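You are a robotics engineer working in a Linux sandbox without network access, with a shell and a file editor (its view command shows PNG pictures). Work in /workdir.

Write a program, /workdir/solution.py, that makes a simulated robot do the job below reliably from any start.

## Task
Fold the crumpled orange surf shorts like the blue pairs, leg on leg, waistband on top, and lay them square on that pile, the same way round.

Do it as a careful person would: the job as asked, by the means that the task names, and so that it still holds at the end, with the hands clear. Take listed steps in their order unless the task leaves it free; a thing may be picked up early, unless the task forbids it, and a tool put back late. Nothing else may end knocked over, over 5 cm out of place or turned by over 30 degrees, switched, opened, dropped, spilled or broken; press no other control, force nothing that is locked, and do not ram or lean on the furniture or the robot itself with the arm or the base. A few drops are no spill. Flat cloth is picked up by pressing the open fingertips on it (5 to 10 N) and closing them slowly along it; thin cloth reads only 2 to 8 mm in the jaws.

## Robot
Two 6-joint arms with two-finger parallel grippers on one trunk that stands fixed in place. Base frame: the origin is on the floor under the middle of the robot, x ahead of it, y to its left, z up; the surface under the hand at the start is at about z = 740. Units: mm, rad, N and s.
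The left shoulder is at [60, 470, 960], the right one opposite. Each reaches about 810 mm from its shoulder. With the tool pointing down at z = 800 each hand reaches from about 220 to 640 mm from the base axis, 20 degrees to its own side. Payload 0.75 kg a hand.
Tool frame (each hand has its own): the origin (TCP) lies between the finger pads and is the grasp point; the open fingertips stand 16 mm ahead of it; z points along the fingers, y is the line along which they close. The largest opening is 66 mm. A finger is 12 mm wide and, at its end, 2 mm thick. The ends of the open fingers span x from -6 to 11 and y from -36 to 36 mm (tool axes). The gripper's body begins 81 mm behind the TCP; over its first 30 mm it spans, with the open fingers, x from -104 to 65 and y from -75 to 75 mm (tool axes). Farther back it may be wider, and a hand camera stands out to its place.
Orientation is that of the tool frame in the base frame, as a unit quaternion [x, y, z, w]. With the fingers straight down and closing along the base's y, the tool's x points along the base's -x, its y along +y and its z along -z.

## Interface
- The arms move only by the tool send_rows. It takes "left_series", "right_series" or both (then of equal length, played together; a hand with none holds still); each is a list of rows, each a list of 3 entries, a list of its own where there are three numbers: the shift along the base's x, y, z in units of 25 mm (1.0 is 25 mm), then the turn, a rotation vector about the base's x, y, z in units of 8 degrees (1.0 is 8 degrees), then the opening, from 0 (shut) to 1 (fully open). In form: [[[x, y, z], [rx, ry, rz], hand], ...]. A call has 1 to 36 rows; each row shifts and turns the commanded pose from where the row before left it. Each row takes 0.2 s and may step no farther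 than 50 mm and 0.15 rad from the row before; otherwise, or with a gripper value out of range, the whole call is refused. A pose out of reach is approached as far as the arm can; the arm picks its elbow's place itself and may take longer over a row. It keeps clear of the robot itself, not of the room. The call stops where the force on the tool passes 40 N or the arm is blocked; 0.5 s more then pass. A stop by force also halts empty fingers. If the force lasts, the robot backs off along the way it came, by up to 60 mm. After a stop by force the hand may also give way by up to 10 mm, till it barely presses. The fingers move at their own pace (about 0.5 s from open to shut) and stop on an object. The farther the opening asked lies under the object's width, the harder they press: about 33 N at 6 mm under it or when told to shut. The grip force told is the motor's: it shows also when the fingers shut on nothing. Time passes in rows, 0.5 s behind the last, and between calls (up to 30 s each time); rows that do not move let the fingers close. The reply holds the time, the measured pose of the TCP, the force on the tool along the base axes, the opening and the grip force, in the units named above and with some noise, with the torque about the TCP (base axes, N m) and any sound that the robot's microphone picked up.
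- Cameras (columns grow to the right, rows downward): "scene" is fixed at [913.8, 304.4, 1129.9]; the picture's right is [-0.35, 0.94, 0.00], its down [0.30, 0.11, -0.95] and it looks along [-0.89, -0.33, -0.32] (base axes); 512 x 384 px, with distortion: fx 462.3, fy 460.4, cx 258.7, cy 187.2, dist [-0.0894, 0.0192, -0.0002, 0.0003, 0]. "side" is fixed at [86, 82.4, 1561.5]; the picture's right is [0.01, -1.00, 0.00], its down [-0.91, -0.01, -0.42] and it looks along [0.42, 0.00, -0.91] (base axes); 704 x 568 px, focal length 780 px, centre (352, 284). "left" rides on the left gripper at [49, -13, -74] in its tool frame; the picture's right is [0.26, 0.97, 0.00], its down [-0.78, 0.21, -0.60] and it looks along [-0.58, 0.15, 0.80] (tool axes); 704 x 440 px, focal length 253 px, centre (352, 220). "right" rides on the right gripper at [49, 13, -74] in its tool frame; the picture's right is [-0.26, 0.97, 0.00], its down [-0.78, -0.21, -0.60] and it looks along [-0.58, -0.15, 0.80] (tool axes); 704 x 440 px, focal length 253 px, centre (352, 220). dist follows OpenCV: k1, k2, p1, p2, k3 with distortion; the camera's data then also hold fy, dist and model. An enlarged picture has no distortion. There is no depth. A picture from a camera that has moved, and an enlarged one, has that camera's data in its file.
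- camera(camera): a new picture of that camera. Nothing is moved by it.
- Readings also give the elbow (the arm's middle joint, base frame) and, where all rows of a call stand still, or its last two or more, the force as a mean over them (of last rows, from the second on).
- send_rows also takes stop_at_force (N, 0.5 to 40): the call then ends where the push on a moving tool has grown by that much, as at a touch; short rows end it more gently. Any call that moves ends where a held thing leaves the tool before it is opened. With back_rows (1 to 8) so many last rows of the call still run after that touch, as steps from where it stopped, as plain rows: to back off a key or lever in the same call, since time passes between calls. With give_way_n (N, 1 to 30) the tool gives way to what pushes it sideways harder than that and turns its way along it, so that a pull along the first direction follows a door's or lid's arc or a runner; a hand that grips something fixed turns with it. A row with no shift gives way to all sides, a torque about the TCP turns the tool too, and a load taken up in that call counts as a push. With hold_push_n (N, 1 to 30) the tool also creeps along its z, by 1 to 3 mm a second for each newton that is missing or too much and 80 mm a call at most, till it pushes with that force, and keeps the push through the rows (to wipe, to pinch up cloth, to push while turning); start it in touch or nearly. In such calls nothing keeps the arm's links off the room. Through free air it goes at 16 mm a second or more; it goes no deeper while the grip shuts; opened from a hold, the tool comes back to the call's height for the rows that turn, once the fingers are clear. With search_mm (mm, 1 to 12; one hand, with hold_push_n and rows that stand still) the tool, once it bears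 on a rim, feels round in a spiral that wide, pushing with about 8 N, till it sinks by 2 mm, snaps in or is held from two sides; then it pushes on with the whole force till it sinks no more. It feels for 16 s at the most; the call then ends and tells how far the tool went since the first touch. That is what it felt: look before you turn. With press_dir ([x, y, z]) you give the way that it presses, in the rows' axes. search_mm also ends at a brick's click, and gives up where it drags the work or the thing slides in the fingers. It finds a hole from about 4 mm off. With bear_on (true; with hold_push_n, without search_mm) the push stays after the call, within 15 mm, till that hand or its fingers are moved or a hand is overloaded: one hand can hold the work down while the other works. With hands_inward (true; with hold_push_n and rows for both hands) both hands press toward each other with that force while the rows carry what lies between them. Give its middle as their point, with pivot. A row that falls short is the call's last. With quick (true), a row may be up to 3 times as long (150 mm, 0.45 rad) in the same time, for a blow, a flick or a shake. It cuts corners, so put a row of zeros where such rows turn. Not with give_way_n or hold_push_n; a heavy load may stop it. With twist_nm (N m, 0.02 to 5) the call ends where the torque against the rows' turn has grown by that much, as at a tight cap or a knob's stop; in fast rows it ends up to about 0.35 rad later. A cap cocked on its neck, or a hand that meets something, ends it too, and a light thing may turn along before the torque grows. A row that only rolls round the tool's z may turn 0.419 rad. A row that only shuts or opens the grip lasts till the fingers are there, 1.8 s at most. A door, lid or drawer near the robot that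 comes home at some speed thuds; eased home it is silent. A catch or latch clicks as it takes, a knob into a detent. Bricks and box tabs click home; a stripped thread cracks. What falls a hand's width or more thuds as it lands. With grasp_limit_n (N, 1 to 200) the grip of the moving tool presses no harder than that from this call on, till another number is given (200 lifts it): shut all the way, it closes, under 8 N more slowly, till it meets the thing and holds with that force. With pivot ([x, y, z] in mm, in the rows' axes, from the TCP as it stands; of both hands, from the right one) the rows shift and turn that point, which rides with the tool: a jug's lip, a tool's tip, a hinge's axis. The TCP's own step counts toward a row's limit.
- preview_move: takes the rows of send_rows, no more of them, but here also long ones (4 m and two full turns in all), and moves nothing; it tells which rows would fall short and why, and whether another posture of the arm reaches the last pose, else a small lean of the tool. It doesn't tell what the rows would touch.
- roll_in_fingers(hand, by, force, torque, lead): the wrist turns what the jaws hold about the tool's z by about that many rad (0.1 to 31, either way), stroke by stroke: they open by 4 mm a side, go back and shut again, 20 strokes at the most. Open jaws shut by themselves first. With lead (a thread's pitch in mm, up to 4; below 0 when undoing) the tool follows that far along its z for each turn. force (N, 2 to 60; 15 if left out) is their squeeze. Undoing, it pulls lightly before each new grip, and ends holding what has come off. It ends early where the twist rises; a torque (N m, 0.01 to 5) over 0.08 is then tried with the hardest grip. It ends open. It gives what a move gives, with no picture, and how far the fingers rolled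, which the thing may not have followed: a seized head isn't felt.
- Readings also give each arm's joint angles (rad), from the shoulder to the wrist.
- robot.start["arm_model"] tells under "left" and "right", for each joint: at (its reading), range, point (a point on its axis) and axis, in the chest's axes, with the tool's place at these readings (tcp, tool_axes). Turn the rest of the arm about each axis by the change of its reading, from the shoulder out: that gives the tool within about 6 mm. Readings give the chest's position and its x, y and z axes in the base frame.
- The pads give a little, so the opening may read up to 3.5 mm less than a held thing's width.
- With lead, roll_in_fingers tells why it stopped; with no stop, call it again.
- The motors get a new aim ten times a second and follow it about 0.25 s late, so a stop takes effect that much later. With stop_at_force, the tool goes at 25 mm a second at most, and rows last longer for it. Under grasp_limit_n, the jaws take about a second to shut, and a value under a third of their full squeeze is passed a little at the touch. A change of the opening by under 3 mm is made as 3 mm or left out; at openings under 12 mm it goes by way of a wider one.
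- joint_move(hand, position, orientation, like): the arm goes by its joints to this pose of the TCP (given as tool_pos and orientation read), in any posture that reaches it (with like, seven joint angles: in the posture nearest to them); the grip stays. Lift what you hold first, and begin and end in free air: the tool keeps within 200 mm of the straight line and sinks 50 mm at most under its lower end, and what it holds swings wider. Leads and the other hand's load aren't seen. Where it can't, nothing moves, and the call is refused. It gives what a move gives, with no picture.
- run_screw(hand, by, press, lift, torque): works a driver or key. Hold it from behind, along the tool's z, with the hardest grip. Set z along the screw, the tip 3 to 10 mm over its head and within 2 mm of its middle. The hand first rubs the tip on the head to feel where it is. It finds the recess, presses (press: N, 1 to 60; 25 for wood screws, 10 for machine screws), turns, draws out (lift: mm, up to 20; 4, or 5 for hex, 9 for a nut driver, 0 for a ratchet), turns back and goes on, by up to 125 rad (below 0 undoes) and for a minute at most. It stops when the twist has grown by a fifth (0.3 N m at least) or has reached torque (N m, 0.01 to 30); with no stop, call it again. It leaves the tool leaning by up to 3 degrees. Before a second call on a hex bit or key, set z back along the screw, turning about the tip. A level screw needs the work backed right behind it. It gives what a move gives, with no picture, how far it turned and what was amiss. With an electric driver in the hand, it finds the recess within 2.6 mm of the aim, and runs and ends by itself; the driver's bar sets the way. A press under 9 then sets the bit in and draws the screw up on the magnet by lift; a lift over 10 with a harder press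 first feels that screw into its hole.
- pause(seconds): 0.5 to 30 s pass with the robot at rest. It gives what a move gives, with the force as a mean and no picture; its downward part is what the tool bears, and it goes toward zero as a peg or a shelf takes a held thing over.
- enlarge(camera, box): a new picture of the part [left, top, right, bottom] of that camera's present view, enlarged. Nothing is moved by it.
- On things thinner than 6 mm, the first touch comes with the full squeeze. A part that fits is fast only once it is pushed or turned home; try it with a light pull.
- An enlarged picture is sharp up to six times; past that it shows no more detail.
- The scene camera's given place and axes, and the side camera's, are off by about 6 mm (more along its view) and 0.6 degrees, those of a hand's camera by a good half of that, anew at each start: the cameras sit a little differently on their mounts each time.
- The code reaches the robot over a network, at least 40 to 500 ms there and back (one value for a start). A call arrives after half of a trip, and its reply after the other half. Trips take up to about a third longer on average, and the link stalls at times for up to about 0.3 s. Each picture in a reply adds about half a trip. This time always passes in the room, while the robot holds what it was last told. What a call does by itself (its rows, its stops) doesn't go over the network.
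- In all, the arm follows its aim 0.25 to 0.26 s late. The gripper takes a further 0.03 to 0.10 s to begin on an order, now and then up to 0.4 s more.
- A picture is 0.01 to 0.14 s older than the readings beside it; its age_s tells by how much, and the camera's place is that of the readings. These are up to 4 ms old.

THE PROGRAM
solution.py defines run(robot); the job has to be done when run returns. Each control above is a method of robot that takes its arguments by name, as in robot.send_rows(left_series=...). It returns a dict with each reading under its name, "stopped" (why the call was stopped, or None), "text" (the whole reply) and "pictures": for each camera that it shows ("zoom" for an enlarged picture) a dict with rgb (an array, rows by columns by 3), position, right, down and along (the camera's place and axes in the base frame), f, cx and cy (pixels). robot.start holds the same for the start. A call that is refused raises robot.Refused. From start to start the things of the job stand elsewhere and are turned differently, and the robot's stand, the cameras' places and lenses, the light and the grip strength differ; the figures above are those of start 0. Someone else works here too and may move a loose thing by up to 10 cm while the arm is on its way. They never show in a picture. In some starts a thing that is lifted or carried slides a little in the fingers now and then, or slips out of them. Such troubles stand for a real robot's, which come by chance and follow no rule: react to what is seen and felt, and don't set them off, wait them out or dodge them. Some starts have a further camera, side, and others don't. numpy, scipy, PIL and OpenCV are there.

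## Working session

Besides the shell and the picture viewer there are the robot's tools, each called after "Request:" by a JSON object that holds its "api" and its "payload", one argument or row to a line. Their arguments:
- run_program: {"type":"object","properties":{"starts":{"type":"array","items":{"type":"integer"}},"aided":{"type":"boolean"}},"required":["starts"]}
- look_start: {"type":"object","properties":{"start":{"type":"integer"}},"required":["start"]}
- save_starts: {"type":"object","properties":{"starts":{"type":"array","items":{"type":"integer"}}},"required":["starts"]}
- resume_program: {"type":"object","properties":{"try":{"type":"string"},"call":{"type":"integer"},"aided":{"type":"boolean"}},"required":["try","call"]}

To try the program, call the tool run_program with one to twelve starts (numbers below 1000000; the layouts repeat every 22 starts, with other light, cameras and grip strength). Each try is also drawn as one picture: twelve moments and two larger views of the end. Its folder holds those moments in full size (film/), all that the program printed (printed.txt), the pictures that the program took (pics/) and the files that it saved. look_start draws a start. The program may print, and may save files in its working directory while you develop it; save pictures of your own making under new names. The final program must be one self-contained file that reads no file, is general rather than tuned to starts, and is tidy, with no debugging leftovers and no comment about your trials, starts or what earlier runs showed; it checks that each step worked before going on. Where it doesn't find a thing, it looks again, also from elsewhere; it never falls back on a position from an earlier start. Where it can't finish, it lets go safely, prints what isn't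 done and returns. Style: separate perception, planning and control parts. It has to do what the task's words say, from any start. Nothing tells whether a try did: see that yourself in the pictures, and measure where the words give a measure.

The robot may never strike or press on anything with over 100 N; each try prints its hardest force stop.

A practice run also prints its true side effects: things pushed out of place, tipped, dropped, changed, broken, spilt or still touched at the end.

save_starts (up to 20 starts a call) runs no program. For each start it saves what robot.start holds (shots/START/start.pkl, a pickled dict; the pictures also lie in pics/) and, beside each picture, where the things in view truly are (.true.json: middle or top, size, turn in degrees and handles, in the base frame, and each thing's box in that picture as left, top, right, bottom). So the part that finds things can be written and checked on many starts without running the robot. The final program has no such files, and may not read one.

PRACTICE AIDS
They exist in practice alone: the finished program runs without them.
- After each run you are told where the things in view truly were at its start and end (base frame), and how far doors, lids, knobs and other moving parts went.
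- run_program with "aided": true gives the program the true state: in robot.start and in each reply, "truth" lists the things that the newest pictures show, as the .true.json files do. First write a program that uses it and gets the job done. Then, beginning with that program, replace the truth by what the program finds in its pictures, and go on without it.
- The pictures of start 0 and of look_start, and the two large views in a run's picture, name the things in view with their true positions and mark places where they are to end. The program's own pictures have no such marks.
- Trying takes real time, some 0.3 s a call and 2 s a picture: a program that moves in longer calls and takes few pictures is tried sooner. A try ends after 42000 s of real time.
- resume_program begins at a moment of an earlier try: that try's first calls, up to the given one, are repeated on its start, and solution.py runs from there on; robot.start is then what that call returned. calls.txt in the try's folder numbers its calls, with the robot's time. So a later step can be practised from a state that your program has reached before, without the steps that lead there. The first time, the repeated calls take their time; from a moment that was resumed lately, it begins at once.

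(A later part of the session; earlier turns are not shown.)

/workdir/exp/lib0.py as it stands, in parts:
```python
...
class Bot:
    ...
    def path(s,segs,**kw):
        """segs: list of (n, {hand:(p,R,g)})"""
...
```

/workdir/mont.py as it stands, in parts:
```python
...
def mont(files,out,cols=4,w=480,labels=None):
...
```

```bash
cd /workdir; cat src/d_control.py exp/v1.py exp/dbg2.py
```

```text
# ------------------------------------------------------------------------------- control


class Arms:
    """Moves the hands through poses and keeps track of where they are commanded to be."""

    def __init__(self, robot):
        self.robot = robot
        self.reading = robot.start
        self.aim = {hand: pose_from_reading(robot.start, Pose(hand, UP, 0.0)) for hand in HANDS}
        self.mount = {hand: np.zeros(3) for hand in HANDS}
        self.table_edge = -np.inf

    def opening(self, hand):
        return self.reading[hand + "_opening"]

    def tip(self, hand):
        return pose_from_reading(self.reading, self.aim[hand]).tip

    def picture(self, hand):
        return self.robot.camera(camera=hand)["pictures"][hand]

    def look(self, hand, turn=np.eye(3)):
        return View(self.picture(hand), self.mount[hand], turn, self.table_edge)

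    def move(self, *legs, quick=False, **options):
        """Each leg is a least number of rows and the poses at its end. False if it was stopped."""
        legs = list(legs)
        for _ in range(len(legs) + 2):
            steps, owners = self._plan(legs, 2 if quick else 1)
            ended = self._play(steps, quick=quick, **options)
            if ended is None:
                return True
            stop = self.reading["stopped"]
            if stop and "left the tool" not in stop:
                return False
            legs = legs[owners[ended] + (not stop):]
            if not legs:
                return True
        return False

    def _plan(self, legs, pace):
        now = {pose.hand: self.aim[pose.hand] for leg in legs for pose in leg[1:]}
        steps, owners = {hand: [] for hand in now}, []
        for number, (count, *poses) in enumerate(legs):
            ends = {**now, **{pose.hand: pose.in_reach(FULL_STRETCH) for pose in poses}}
            for hand, more in steps_between(now, ends, count, pace).items():
                steps[hand] += more
            owners += [number] * len(more)
            now = {hand: steps[hand][-1][0] for hand in now}
        return steps, owners

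    def _play(self, steps, **options):
        """Sends the steps; returns the one at which the robot ended early, or None."""
        for first in range(0, len(next(iter(steps.values()))), 36):
            part = {hand: some[first:first + 36] for hand, some in steps.items()}
            series = {hand + "_series": [row for _, row in some] for hand, some in part.items()}
            self.reading = self.robot.send_rows(**series, **options)
            notes = [str(note) for name, note in self.reading.items()
                     if note and (name == "stopped" or "out of reach" in name)]
            if notes:
                number = re.search(r"row (\d+)", " ".join(notes))
                row = min([int(number.group(1)) if number else 1] + [len(s) for s in part.values()]) - 1
                for hand, some in part.items():
                    self.aim[hand] = pose_from_reading(self.reading, some[row][0])
                return first + row
            self.aim.update({hand: some[-1][0] for hand, some in part.items()})
        return None

    def lowest(self, hand):
        """The height of the lower fingertip, as read."""
        pose = pose_from_reading(self.reading, self.aim[hand])
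        return pose.tip[2] - self.opening(hand) / 2 * abs(pose.axes[2, 1])

    def feel_table(self, pose):
        """Steps down from the pose till the hand stays behind; the height that it reads there."""
        self.move((3, pose))
        heights = [self.lowest(pose.hand)]
        for step in range(1, 10):
            self.move((1, pose.moved(-7 * step * UP)))
            heights.append(self.lowest(pose.hand))
            if heights[-2] - heights[-1] < 3 and heights[-1] < TABLE + 20:
                return (heights[-2] + heights[-1]) / 2
        return None

    def creep(self, poses, lag=np.zeros(3)):
        """Through the poses and exactly to the last; returns how far the aim has to lead."""
        for pose in poses[:-1]:
            self.move((2, pose.moved(lag)))
            lag = lag + np.clip(pose.tip - self.tip(pose.hand), -7, 7)
        for _ in range(8):
            self.move((2, poses[-1].moved(lag)))
            error = poses[-1].tip - self.tip(poses[-1].hand)
            off = np.abs(error) > [2.2, 3, 1.6]
            if not off.any():
                break
            lag = lag + off * np.sign(error) * np.clip(np.abs(error), 3, 8)
        return lag

    def home_in(self, hand, mark, guess, turn, height=130, yaw=0):
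        """Goes over a landmark and looks, until it is seen where it was expected. If it is not
        there, the hand looks from higher up."""
        def look_from(above):
            tip = offset(guess, yaw, 25, 0, mark.z + above)
            self.move((1, Pose(hand, tip, yaw)), quick=True)
            return self.look(hand)

        for _ in range(5):
            seen = mark.close_up(look_from(height), guess, turn)
            if seen is not None and flat_distance(seen, guess) < 20:
                return seen
            guess = mark.overall(look_from(330), guess, turn) if seen is None else seen
            if guess is None:
                break
        return None

    def close_in(self, grasps, heights=(95, 42)):
        """Comes down to the grasps in stages and corrects them by what the hands' cameras see."""
        safe = [g.hover(heights[0] + 50) for g in grasps]
        self.move((1, *safe), (1, *[g.hover(heights[0]) for g in grasps]), quick=True)
        stage = 0
        for _ in range(5):
            better = [g.correct(self.look(g.pose.hand)) for g in grasps]
            if any(g is None for g in better):
                return None
            change = max(flat_distance(a.pose.tip, b.pose.tip) for a, b in zip(grasps, better))
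            grasps = better
            if stage == 1 and change < 12:
                return grasps
            stage = 0 if change > 50 else 1
            self.move((1, *[g.hover(heights[stage] + 45) for g in grasps]),
                      (2, *[g.hover(heights[stage]) for g in grasps]))
        return None

    def pinch(self, grasps):
        """From a hover: down, and slowly shut. What the arms trail by is made up for."""
        grasps = [replace(g, pose=g.pose.moved(np.clip(
            self.aim[g.pose.hand].tip - self.tip(g.pose.hand), -8, 8) * [1, 1, 0])) for g in grasps]
        shutting = [(min(1, i / 6), 2 * (i % 2)) for i in range(1, 10)] + [(1, 5)]
        return self.move((2, *[g.hover(12) for g in grasps]), (2, *[g.pose for g in grasps]),
                         *[(1, *[g.closing(*stage) for g in grasps]) for stage in shutting])

    def draw(self, press, shift):
        """Presses the open fingertips on the cloth and slides it over the table."""
        start, end = press.level(), press.moved(shift).level()
        self.move((1, start.moved(120 * UP)), quick=True)
        self.move((2, start.moved(50 * UP)), (4, start), (int(np.linalg.norm(shift) / 18) + 1, end),
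                  (1, end.moved(4 * UP)), (3, end.moved(90 * UP)))

    def wipe(self, pin, start, end):
        """One hand holds the cloth down while the other strokes it."""
        onward = heading(angle_of(end.tip - start.tip))
        self.move((1, pin.moved(120 * UP), start.moved(110 * UP)), quick=True)
        self.move((2, pin.moved(50 * UP), start.moved(55 * UP)), (3, pin, start), (7, end),
                  (1, end.moved(8 * onward + 12 * UP)),
                  (2, pin.moved(12 * UP), end.moved(15 * onward + 70 * UP)), (2, pin.moved(90 * UP)))

    def holds(self, hand, least=1.2):
        return self.aim[hand].opening < 0.1 and self.opening(hand) > least

    def let_go(self, height=TABLE + 25):
        """Lowers what the hands hold to that height, opens them and takes them clear."""
        held = [pose for hand, pose in self.aim.items() if self.holds(hand)]
        low = [pose.but(tip=at_height(pose.tip, min(pose.tip[2], height))) for pose in held]
        if low:
            self.move((4, *low), (3, *[pose.but(opening=0.7) for pose in low]))
        clear = [pose.but(tip=at_height(pose.tip, max(pose.tip[2], height + 100)), opening=1)
                 for pose in self.aim.values()]
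        self.move((3, *clear))

def variant_values(k):
    return dict(WIPES=[1, 2][k % 3 == 0], TRIES=[2, 1][k == 0], FIRM=[0, 40][k % 2], HIP_INSET=46)
def EXTRA(G): pass


import json, os, traceback
np.set_printoptions(suppress=True, precision=0, linewidth=200)
DBG = {}
I = lambda v: 'None' if v is None else ' '.join('%.0f' % x for x in np.ravel(v))
P_ = lambda *a: print(*a, end='; ')
class SPY:
    def __init__(s, robot):
        s.r = robot; s.start = robot.start; s.Refused = robot.Refused; s.f = open('log.jsonl', 'w'); s.tr = s.blue = s.pending = None; s.n = 0; s.arms = None; DBG['spy'] = s; s.log('start', robot.start)
    def log(s, tag, r):
        for t in r.get('truth', []):
            if t['name'].startswith('orange'): s.tr = t
            if 'blue' in t['name'] and t['centre'][2] > 758:
                if s.blue and flat_distance(s.blue['centre'], t['centre']) + abs(s.blue['yaw'] - t['yaw']) > 3: P_('PILE MOVED', s.n, I(np.subtract(t['centre'], s.blue['centre'])[:2]))
                s.blue = t
        d = {k: v for k, v in r.items() if k not in ('pictures', 'text', 'arm_model')}; d['tag'] = tag; d['call'] = s.n; s.n += 1
        if s.arms: d['aim'] = {h: [*p.tip, p.yaw, p.out, p.across, p.opening] for h, p in s.arms.aim.items()}
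        s.f.write(json.dumps(d, default=lambda o: o.tolist()) + '\n'); s.f.flush(); return r
    def flush(s):
        if s.pending: r, s.pending = s.pending, None; s.log('move', r)
    def send_rows(s, **k):
        s.flush(); r = s.r.send_rows(**k); odd = [f'{a[:24]} {str(b)[:60]}' for a, b in r.items() if a.startswith('stopped in') or 'out of reach' in a]
        if odd: P_(f'!{s.n} t={r["time"]}', *odd)
        s.pending = r; return r
    def camera(s, camera): s.flush(); return s.log('cam ' + camera, s.r.camera(camera=camera))
def hook(owner, name, after=None, before=None):
    old = owner[name] if isinstance(owner, dict) else getattr(owner, name)
    def new(*a, **k):
        if before: before(*a, **k)
        r = old(*a, **k)
        if after: after(r, *a, **k)
        return r
    owner.__setitem__(name, new) if isinstance(owner, dict) else setattr(owner, name, new)
def true_pile():
    b = DBG['spy'].blue
    if not b: return DBG['job'].pile
    c = np.array(b['centre'], float); t = b['yaw'] + 90; n = c - 139 * heading(t) + 158.5 * heading(t + 90); return Pile(n, n + 278 * heading(t), n + 280 * heading(t - 90))
def GRIP(tag):
    a = DBG['job'].arms; P_(tag, *['%.1f/%.0f' % (a.opening(h), a.reading[h + '_grip_force']) for h in HANDS if a.opening(h) < 30])
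def on_survey(r, j):
    p = true_pile(); P_('pile', I(p.near[:2]), 'err', ', '.join(I((getattr(j.pile, n) - getattr(p, n))[:2]) for n in ('near', 'far', 'hip')))
def on_half(h, *a):
    if not isinstance(h, Half): return
    t = DBG['spy'].tr; m = lambda p: I(((np.array(p) - h.fold_end) @ axes_at(h.turn).T)[::-1] * [-1, 1])
    print('\n half t%.0f turn %.0f x %.0f gap %.0f' % (DBG['job'].arms.reading['time'], h.turn, h.fold_end[0], h.fold_end[1] - DBG['job'].pile.near[1]), 'W', m(h.band_end), 'O', m(h.hem_end), 'side %.0f' % h.side, end=' ')
    if t: c = np.array(t['own_corners']); P_('| err N', I((h.fold_end - t['neck'])[:2]), 'W', I((h.band_end - c[2:].mean(0))[:2]), 'O', m(c[0]), ',', m(c[1]), 'dW %.0f' % flat_distance(c[2], c[3]), 'top %.0f' % t['top_z'])
def on_plan(path, packet, pile):
    t = DBG['spy'].tr; s = packet
    for q in path: s = s.towed(q)
    P_('h', I(pile.measure(packet.grip) - [pile.measure(pile.hip)[0], 0]), 'th %.0f' % (packet.turn - pile.turn), 'N', I(pile.measure(DBG['end']) if DBG.get('end') is not None else None), '/', I(true_pile().measure(np.array(t['neck']))) if t else '', 'L%.0f' % path_length([packet.grip] + path))
def on_check(r, view, pile):
    t = DBG['spy'].tr; print('\n over', None if r is None else I(list(r.values())), end=' ')
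    if t:
        p = true_pile(); m = p.measure(np.array(t['corners'] + t['own_corners'] + [t['neck']])); true = [-m[:, 0].min(), m[:, 0].max() - 278, -m[:, 1].min(), m[:, 1].max() - 317]
        P_('true', I(true), 'OK' if all(-25 <= x <= 15 for x in true) else 'off', '| box', ', '.join(I(q) for q in m[:4]), '|', ', '.join(n + ' ' + I(q) for n, q in zip(['O', 'O', 'W', 'W', 'N'], m[4:])), 'top %.0f' % t['top_z'], 't', DBG['job'].arms.reading['time'])
def at_hang(*a):
    pass
real_run = run
def run(robot):
    spy = SPY(robot); G = globals(); k = variant(spy); values = variant_values(k); G.update(values); P_('variant', k, *values.values())
    def made(r, j, robot): DBG['job'] = j; spy.arms = j.arms
    if not G.get('HOOKED'):
        G['HOOKED'] = True
        hook(Job, '__init__', lambda r, j, robot: (DBG.update(job=j), setattr(DBG['spy'], 'arms', j.arms))); hook(Arms, '_play', lambda *a, **k: DBG['spy'].flush())
        hook(Job, 'survey', on_survey); hook(Job, 'locate_half', on_half); hook(G, 'plan_tow', on_plan); hook(G, 'overhang', on_check)
        hook(G, 'find_packet_end', lambda r, *a: DBG.update(end=r)); hook(Arms, 'draw', lambda r, a, p, s: P_('draw', I(s[:2]))); hook(Arms, 'let_go', before=lambda *a: GRIP('LET GO'))
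        hook(Job, 'take_waist', lambda r, *a: GRIP('waist %s' % r)); hook(Arms, 'pinch', lambda r, a, g: GRIP('pinch lean %.0f' % np.hypot(g[-1].pose.out, g[-1].pose.across)))
        hook(Job, 'take_across', lambda r, *a: GRIP('span %.0f' % r)); hook(Job, 'lay_on_pile', lambda *a: (GRIP('laid'), print()))
        hook(G, 'plan_wipe', lambda r, h, p: P_('wipe z', I(r[1].tip[2])))
        EXTRA(G)
    DBG.pop('end', None)
    try: real_run(spy)
    except Exception: print(traceback.format_exc()[-600:])
```

```bash
cd /workdir; ls runs/036_start1/ runs/036_start1/pics | head -80; cat lg2.py; python lg2.py 036 1 44 62
```

```text
runs/036_start1/:
calls.txt
film
film.png
log.jsonl
pics
printed.txt
solution.py

runs/036_start1/pics:
000_left.json
000_left.png
000_right.json
000_right.png
000_scene.json
000_scene.png
000_side.json
000_side.png
002_left.json
002_left.png
003_right.json
003_right.png
005_right.json
005_right.png
007_right.json
007_right.png
010_right.json
010_right.png
012_right.json
012_right.png
014_right.json
014_right.png
016_right.json
016_right.png
019_right.json
019_right.png
021_right.json
021_right.png
023_left.json
023_left.png
026_left.json
026_left.png
028_left.json
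028_left.png
030_left.json
030_left.png
033_right.json
033_right.png
035_right.json
035_right.png
038_left.json
038_left.png
049_left.json
049_left.png
060_right.json
060_right.png
064_right.json
064_right.png
066_right.json
066_right.png
068_left.json
068_left.png
071_left.json
071_left.png
"""lg2.py RUN start from to"""
import sys,json,numpy as np
from scipy.spatial.transform import Rotation as Rot
def tip(d,h): return np.array(d[h+'_tool_pos'])+16*Rot.from_quat(d[h+'_orientation']).as_matrix()[:,2]
I=lambda v:' '.join('%.0f'%x for x in v)
last=None
for l in open(f'runs/{sys.argv[1]}_start{sys.argv[2]}/log.jsonl'):
    d=json.loads(l); i=d['call']
    if not int(sys.argv[3])<=i<=int(sys.argv[4]): continue
    s=f"{i} {d['tag']} {d.get('time','')}"; show=False
    if 'left_tool_pos' in d and 'aim' in d:
        show=True
        for h in('left','right'): s+=f" | {I(tip(d,h))} aim {I(d['aim'][h][:6])} o{d[h+'_opening']} F {I(d[h+'_force'])}"
    t=[x for x in d.get('truth',[]) if x['name'].startswith('orange')]
    if t and t[0]['own_corners']+[t[0]['neck']]!=last: t=t[0]; last=t['own_corners']+[t['neck']]; show=True; s+=' || '+', '.join(n+' '+I(p) for n,p in zip(['O0','O1','W2','W3','N'],last))+' top %.0f'%t['top_z']
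    if show: print(s)
44 move 37.6 | 512 204 795 aim 519 199 808 -18 12 -54 o66.1 F 4 0 -2 | 339 72 780 aim 339 77 780 -3 10 0 o66.1 F -1 -3 2 || O0 508 32 741, O1 521 155 741, W2 516 98 753, W3 558 61 741, N 516 210 773 top 825
45 move 38.6 | 511 203 793 aim 516 199 805 -18 12 -54 o66.1 F 7 -1 -3 | 339 72 780 aim 339 77 780 -3 10 0 o66.1 F -0 -2 1
46 move 41.4 | 508 192 790 aim 514 193 792 -18 13 -53 o4.0 F -6 0 2 | 339 72 779 aim 339 77 780 -3 10 0 o66.1 F -1 -1 1 || O0 508 32 741, O1 521 155 741, W2 515 98 753, W3 558 61 741, N 513 198 795 top 820
47 move 44.8 | 508 193 790 aim 514 193 792 -18 13 -53 o4.0 F -5 2 2 | 336 90 742 aim 332 93 739 -3 10 0 o3.4 F -0 -3 5 || O0 508 32 741, O1 521 155 741, W2 515 98 753, W3 558 61 742, N 513 199 795 top 820
48 move 46.2 | 508 193 869 aim 514 193 882 -18 13 -53 o4.0 F 4 -2 -3 | 332 85 825 aim 332 93 849 -3 11 0 o3.4 F 0 0 -3 || O0 488 49 741, O1 517 156 741, W2 505 106 754, W3 569 98 748, N 513 199 874 top 877
49 move 53.0 | 315 212 767 aim 315 213 760 -45 32 -32 o3.2 F 2 -2 2 | 312 -210 784 aim 315 -209 785 85 0 0 o3.2 F 4 4 -2 || O0 518 -228 763, O1 526 -198 764, W2 482 217 748, W3 469 223 782, N 319 217 772 top 805
50 move 54.6 | 315 273 843 aim 315 273 840 -45 32 -32 o23.2 F 3 -0 -3 | 310 -213 870 aim 315 -209 875 85 0 0 o39.2 F 0 -0 -2 || O0 518 -228 763, O1 526 -198 763, W2 482 217 748, W3 470 223 781, N 307 232 770 top 788
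51 move 57.4 | 314 273 844 aim 315 273 840 -45 32 -32 o23.2 F 2 -1 -3 | 295 -561 824 aim 298 -565 819 -90 0 0 o66.1 F -3 0 0
53 move 58.4 | 314 273 844 aim 315 273 840 -45 32 -32 o23.2 F 2 -1 -3 | 293 -561 888 aim 298 -565 889 -90 0 0 o66.1 F 0 0 -1
54 move 60.4 | 313 273 844 aim 315 273 840 -45 32 -32 o23.2 F 2 -1 -2 | 598 -222 833 aim 605 -217 835 0 4 0 o66.1 F -9 -4 -0
56 move 61.8 | 313 273 844 aim 315 273 840 -45 32 -32 o23.2 F 2 -1 -3 | 610 -216 1061 aim 605 -217 1080 0 26 0 o66.1 F -1 0 -2
58 move 63.3 | 491 240 839 aim 500 238 840 0 0 0 o65.5 F -5 2 0 | 609 -215 1063 aim 605 -217 1080 0 26 0 o66.1 F -1 -1 -4
60 move 64.5 | 312 236 838 aim 315 238 837 0 0 0 o65.5 F 3 -3 -1 | 609 -215 1064 aim 605 -217 1080 0 26 0 o66.1 F -1 -0 -3
62 move 65.9 | 309 240 901 aim 315 238 905 0 0 0 o65.5 F -0 0 -2 | 609 -215 1064 aim 605 -217 1080 0 26 0 o66.1 F -1 -0 -2
```

```bash
cd /workdir; cat tools.py mont.py; cat mk3.py
```

```text
import numpy as np, cv2, json, glob, pickle
from mont import mont
np.set_printoptions(suppress=True,precision=1,linewidth=200)
def load(f):
    p=json.load(open(f[:-4]+'.json'))
    p={k:(np.array(v,float) if isinstance(v,list) else v) for k,v in p.items()}
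    p['rgb']=cv2.imread(f)[:,:,::-1].copy(); return p
def proj(p,P):
    d=np.asarray(P,float)-p['position']; z=d@p['along']; z=np.where(z>1,z,np.nan); x=d@p['right']/z; y=d@p['down']/z
    if 'dist' in p:
        k=p['dist']; r=x*x+y*y; s=1+k[0]*r+k[1]*r*r; x,y=x*s,y*s
    return np.stack([p['cx']+p['f']*x,p['cy']+p.get('fy',p['f'])*y],-1)
def rect(p,z=742,x=(150,950),y=(-750,750),s=1.0,grid=True):
    X,Y=np.meshgrid(np.arange(x[1],x[0],-s),np.arange(y[1],y[0],-s),indexing='ij')
    uv=np.nan_to_num(proj(p,np.stack([X,Y,np.full_like(X,z)],-1)),nan=-10).astype(np.float32)
    im=cv2.remap(p['rgb'],uv[...,0]-.5,uv[...,1]-.5,cv2.INTER_CUBIC)[:,:,::-1].copy()
    if grid: im=drawgrid(im,x,y,s)
    return im
def drawgrid(im,x,y,s):
    for gx in range(int(np.ceil(x[0]/100))*100,x[1],100):
        for gy in range(int(np.ceil(y[0]/100))*100,y[1],100):
            cv2.drawMarker(im,(int((y[1]-gy)/s),int((x[1]-gx)/s)),(255,255,255),cv2.MARKER_CROSS,5)
        cv2.putText(im,str(gx),(2,int((x[1]-gx)/s)+4),0,.4,(255,255,0),1)
    for gy in range(int(np.ceil(y[0]/100))*100,y[1],100): cv2.putText(im,str(gy),(int((y[1]-gy)/s)-12,im.shape[0]-4),0,.4,(255,255,0),1)
    return im
def ray(p,u,v):
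    d=p['along']+p['right']*(u-p['cx'])/p['f']+p['down']*(v-p['cy'])/p.get('fy',p['f']); return d/np.linalg.norm(d)
def tri(*obs):
    A=np.zeros((3,3));b=np.zeros(3)
    for p,u,v in obs:
        d=ray(p,u,v); M=np.eye(3)-np.outer(d,d); A+=M; b+=M@p['position']
    x=np.linalg.solve(A,b); return x,[round(float(np.linalg.norm(np.cross(x-p['position'],ray(p,u,v)))),1) for p,u,v in obs]
import sys,cv2,numpy as np
def mont(files,out,cols=4,w=480,labels=None):
    ims=[]
    for i,f in enumerate(files):
        im=cv2.imread(f) if isinstance(f,str) else f
        if im is None: im=np.zeros((100,100,3),np.uint8)
        im=cv2.resize(im,(w,int(im.shape[0]*w/im.shape[1])),interpolation=cv2.INTER_AREA)
        lab=labels[i] if labels else (f if isinstance(f,str) else str(i))
        cv2.putText(im,str(lab)[-40:],(4,14),0,0.45,(0,0,0),3);cv2.putText(im,str(lab)[-40:],(4,14),0,0.45,(255,255,255),1)
        ims.append(im)
    h=max(i.shape[0] for i in ims)
    rows=(len(ims)+cols-1)//cols
    o=np.zeros((rows*h,cols*w,3),np.uint8)
    for i,im in enumerate(ims): o[i//cols*h:i//cols*h+im.shape[0],i%cols*w:i%cols*w+w]=im
    cv2.imwrite(out,o)
if __name__=='__main__':
    mont(sys.argv[4:],sys.argv[1],int(sys.argv[2]),int(sys.argv[3]))
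"""mk3.py variants.py starts...: builds solution.py with the logging wrapper; mk3.py alone: the plain program"""
import sys,pickle,glob
src=''.join(open(f).read() for f in sorted(glob.glob('src/[a-e]_*.py')))
if sys.argv[1:]:
    src+=open('exp/dbg2.py').read()+open(sys.argv[1]).read()
    keys=[pickle.load(open(f'shots/{i}/start.pkl','rb')) for i in sys.argv[2:]]
    src+=f"KEYS={[k['left_tool_pos']+k['right_tool_pos']+list(map(float,k['pictures']['scene']['position'])) for k in keys]}\ndef variant(robot): s=robot.start; return int(np.argmin(np.linalg.norm(np.array(KEYS)-(s['left_tool_pos']+s['right_tool_pos']+list(s['pictures']['scene']['position'])),axis=1))) if KEYS else 0\n"
open('solution.py','w').write(src)
```

```bash
cd /workdir; python mont.py tmp/a1.png 3 600 runs/036_start1/pics/060_right.png runs/036_start1/pics/064_right.png runs/036_start1/pics/066_right.png runs/036_start1/pics/068_left.png runs/036_start1/pics/071_left.png runs/036_start1/film/$(ls runs/036_start1/film | tail -1); ls runs/036_start1/film; cat runs/036_start1/calls.txt | tail -22 | cut -c1-150
```

```text
00_0s.png
01_5s.png
02_11s.png
03_18s.png
04_24s.png
05_30s.png
06_35s.png
07_41s.png
08_53s.png
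09_58s.png
10_65s.png
11_66s.png
41 35.4 s send_rows
42 36.4 s send_rows
43 36.5 s camera
44 37.6 s send_rows
45 38.6 s send_rows
46 41.4 s send_rows
47 44.8 s send_rows
48 46.2 s send_rows
49 53.0 s send_rows
50 54.6 s send_rows
51 57.4 s send_rows
52 57.5 s camera
53 58.4 s send_rows
54 60.4 s send_rows
55 60.5 s camera
56 61.8 s send_rows
57 61.9 s camera
58 63.3 s send_rows
59 63.4 s camera
60 64.5 s send_rows
61 64.6 s camera
62 65.9 s send_rows
```

View /workdir/tmp/a1.png

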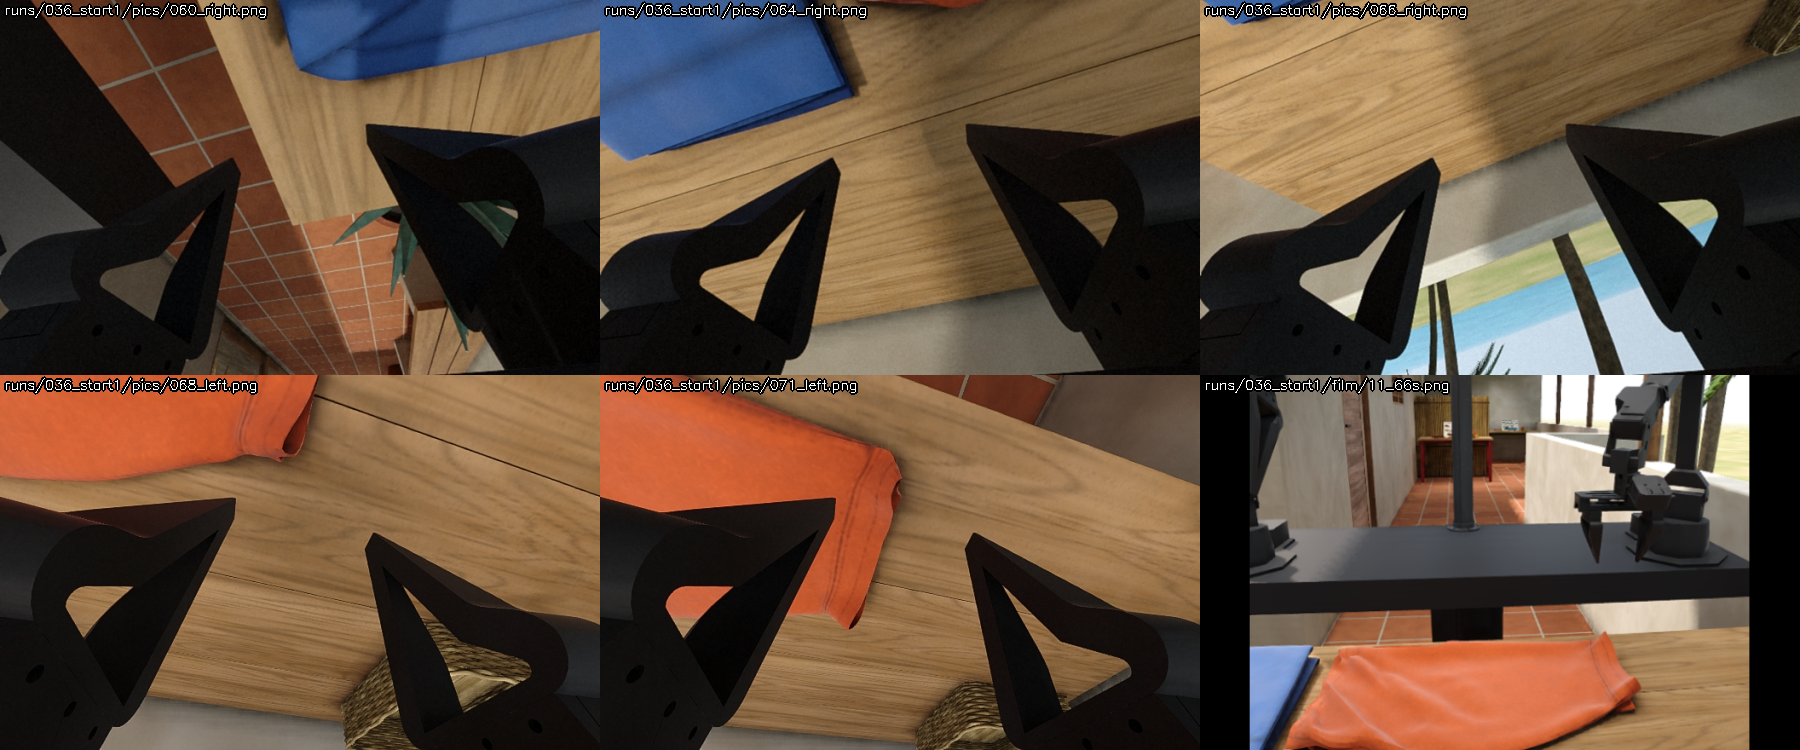

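```bash
cd /workdir; cat > tmp/m1.py <<'E'
import sys,glob,os; sys.path.insert(0,'.')
from mont import mont
fs=[];ls=[]
for s in [13,9,19,6,15,18,7,14,11,21]:
    p=sorted(glob.glob(f'runs/036_start{s}/pics/*_right.png'))[-3:]+sorted(glob.glob(f'runs/036_start{s}/pics/*_left.png'))[-2:]+[sorted(glob.glob(f'runs/036_start{s}/film/*.png'))[-1]]
    fs+=p; ls+=[f'{s} '+os.path.basename(x) for x in p]
mont(fs,'tmp/a1.png',6,320,ls)
E
python tmp/m1.py
```

```text
(no output)
```

View /workdir/tmp/a1.png

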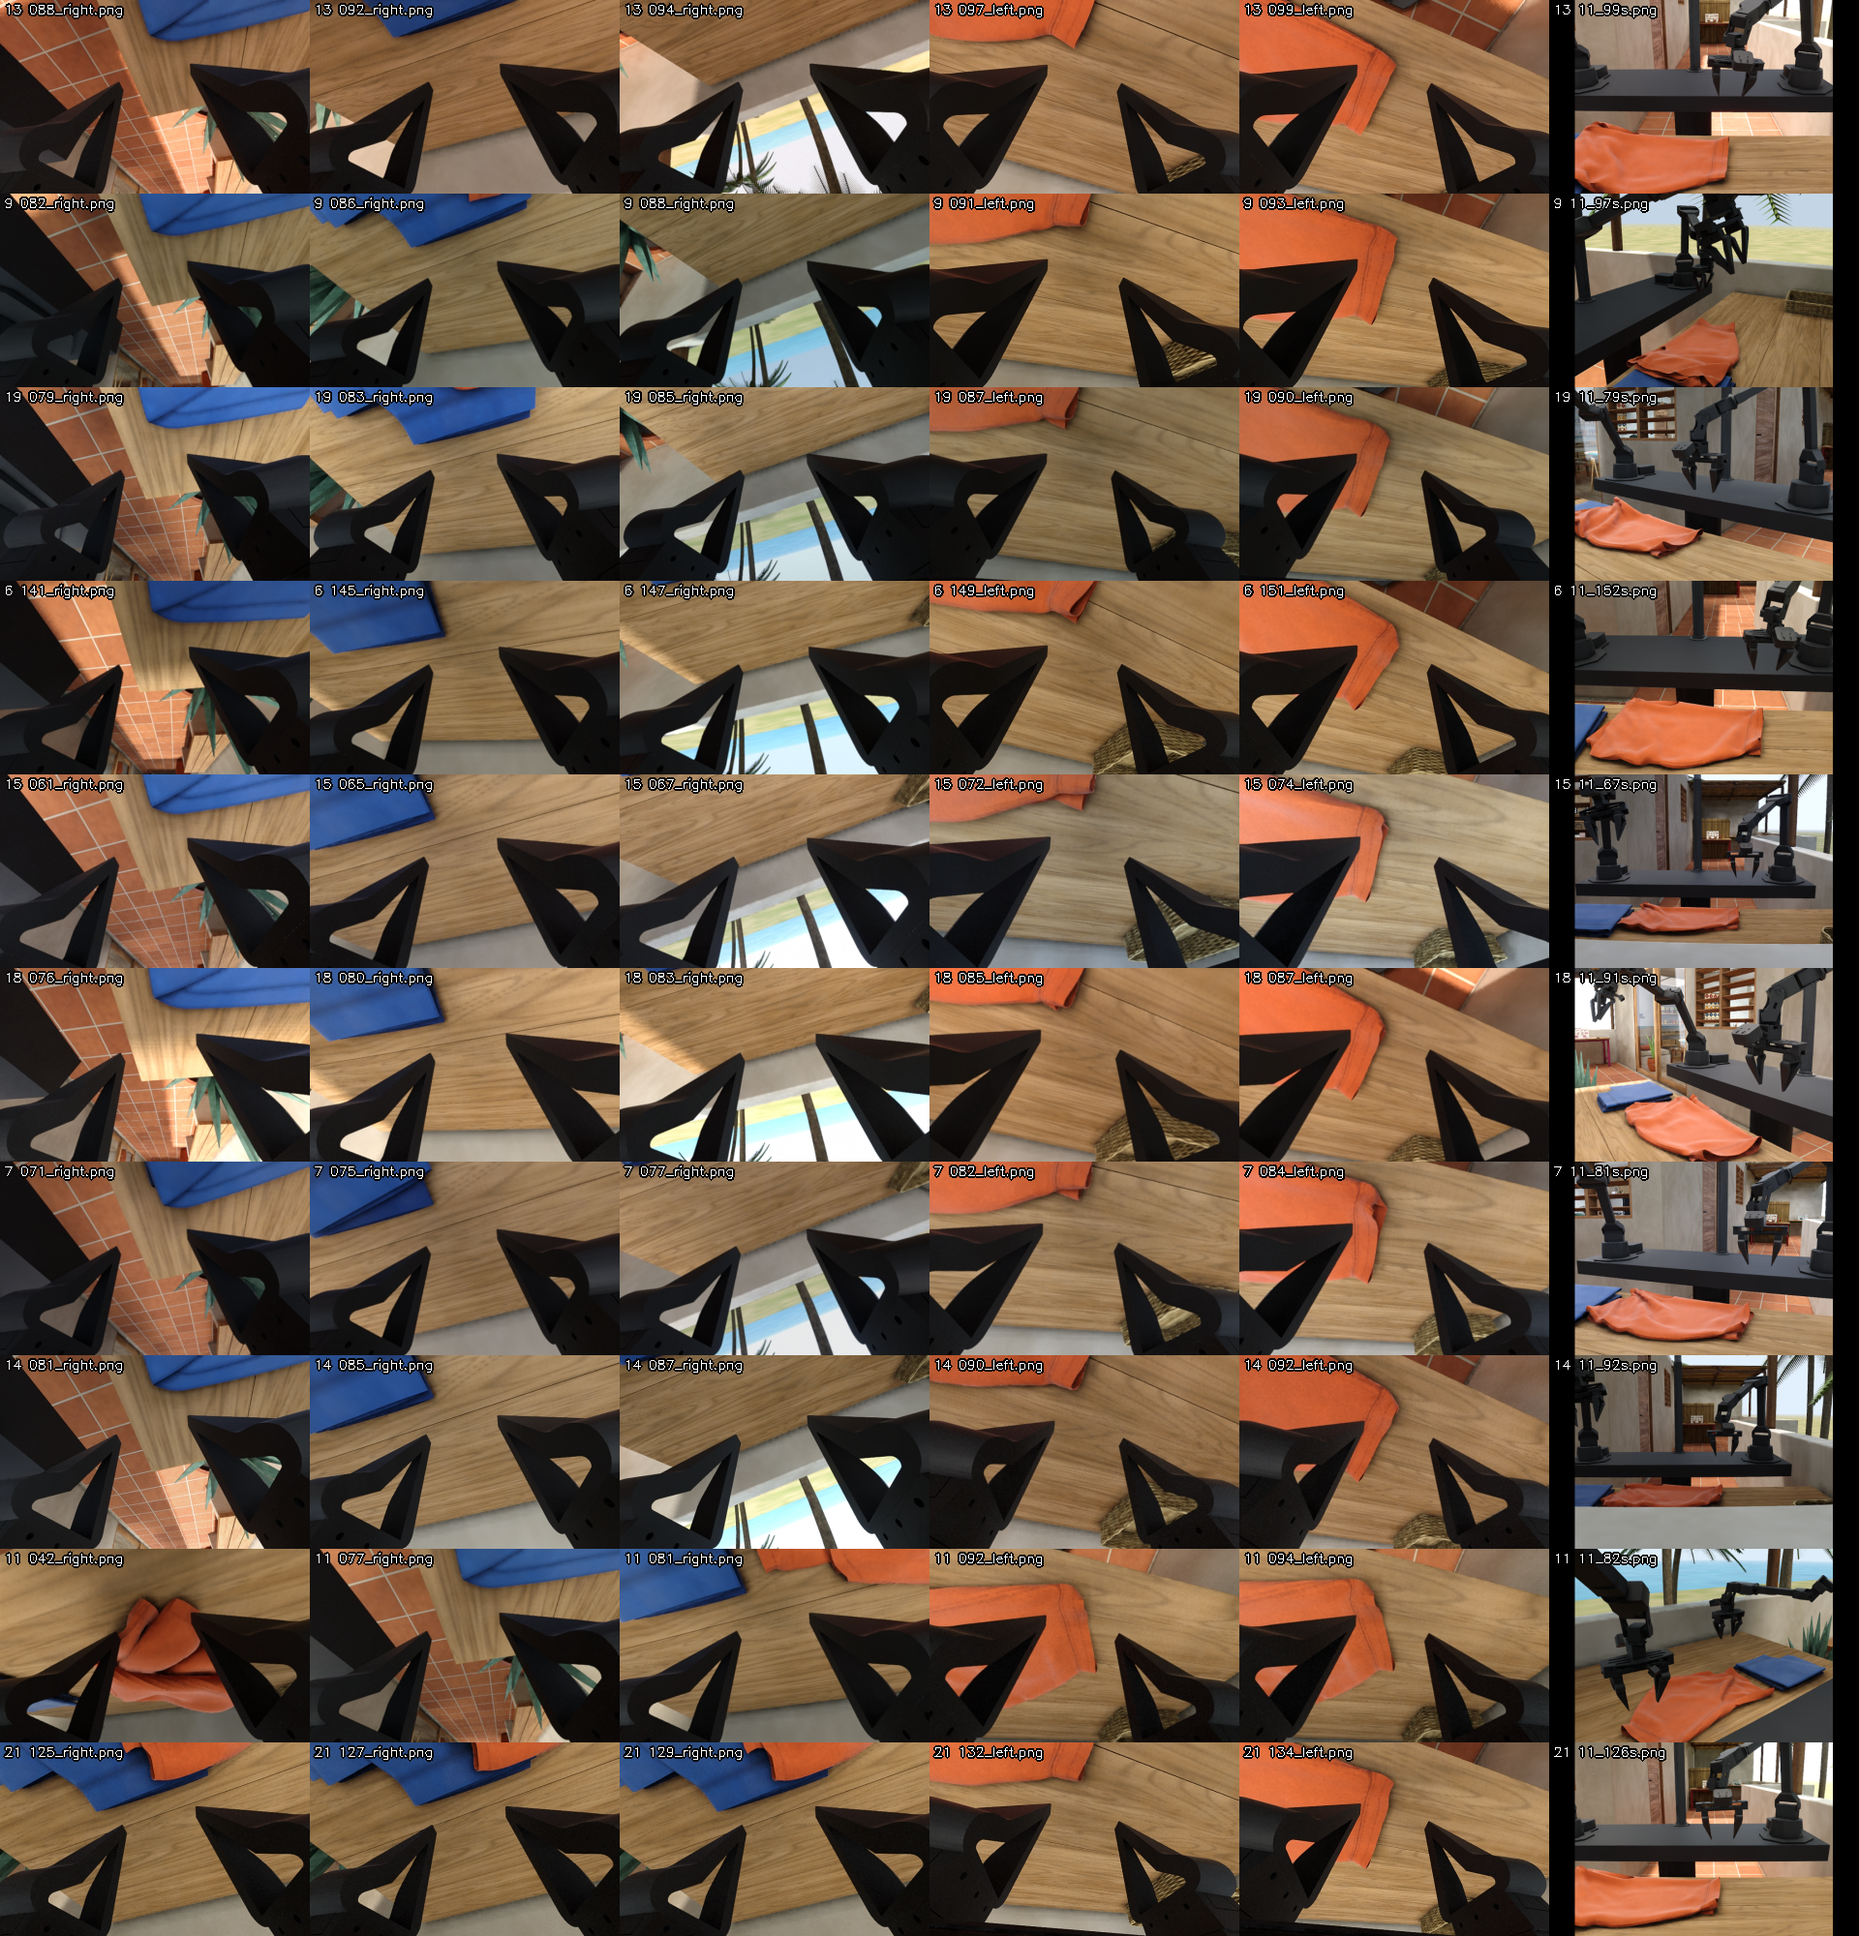

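```bash
cd /workdir; grep -n "def wipe" -A32 runs/034_start1/solution.py | head -90; grep -n "def find_half" -A28 runs/034_start1/solution.py; grep -n "def locate_half" -A25 runs/034_start1/solution.py; ls runs | grep 034
```

```text
034_start0
034_start11
034_start13
034_start14
034_start15
034_start18
034_start19
034_start21
034_start4
034_start6
034_start7
034_start9grep: runs/034_start1/solution.py: No such file or directory
grep: runs/034_start1/solution.py: No such file or directory
grep: runs/034_start1/solution.py: No such file or directory
```

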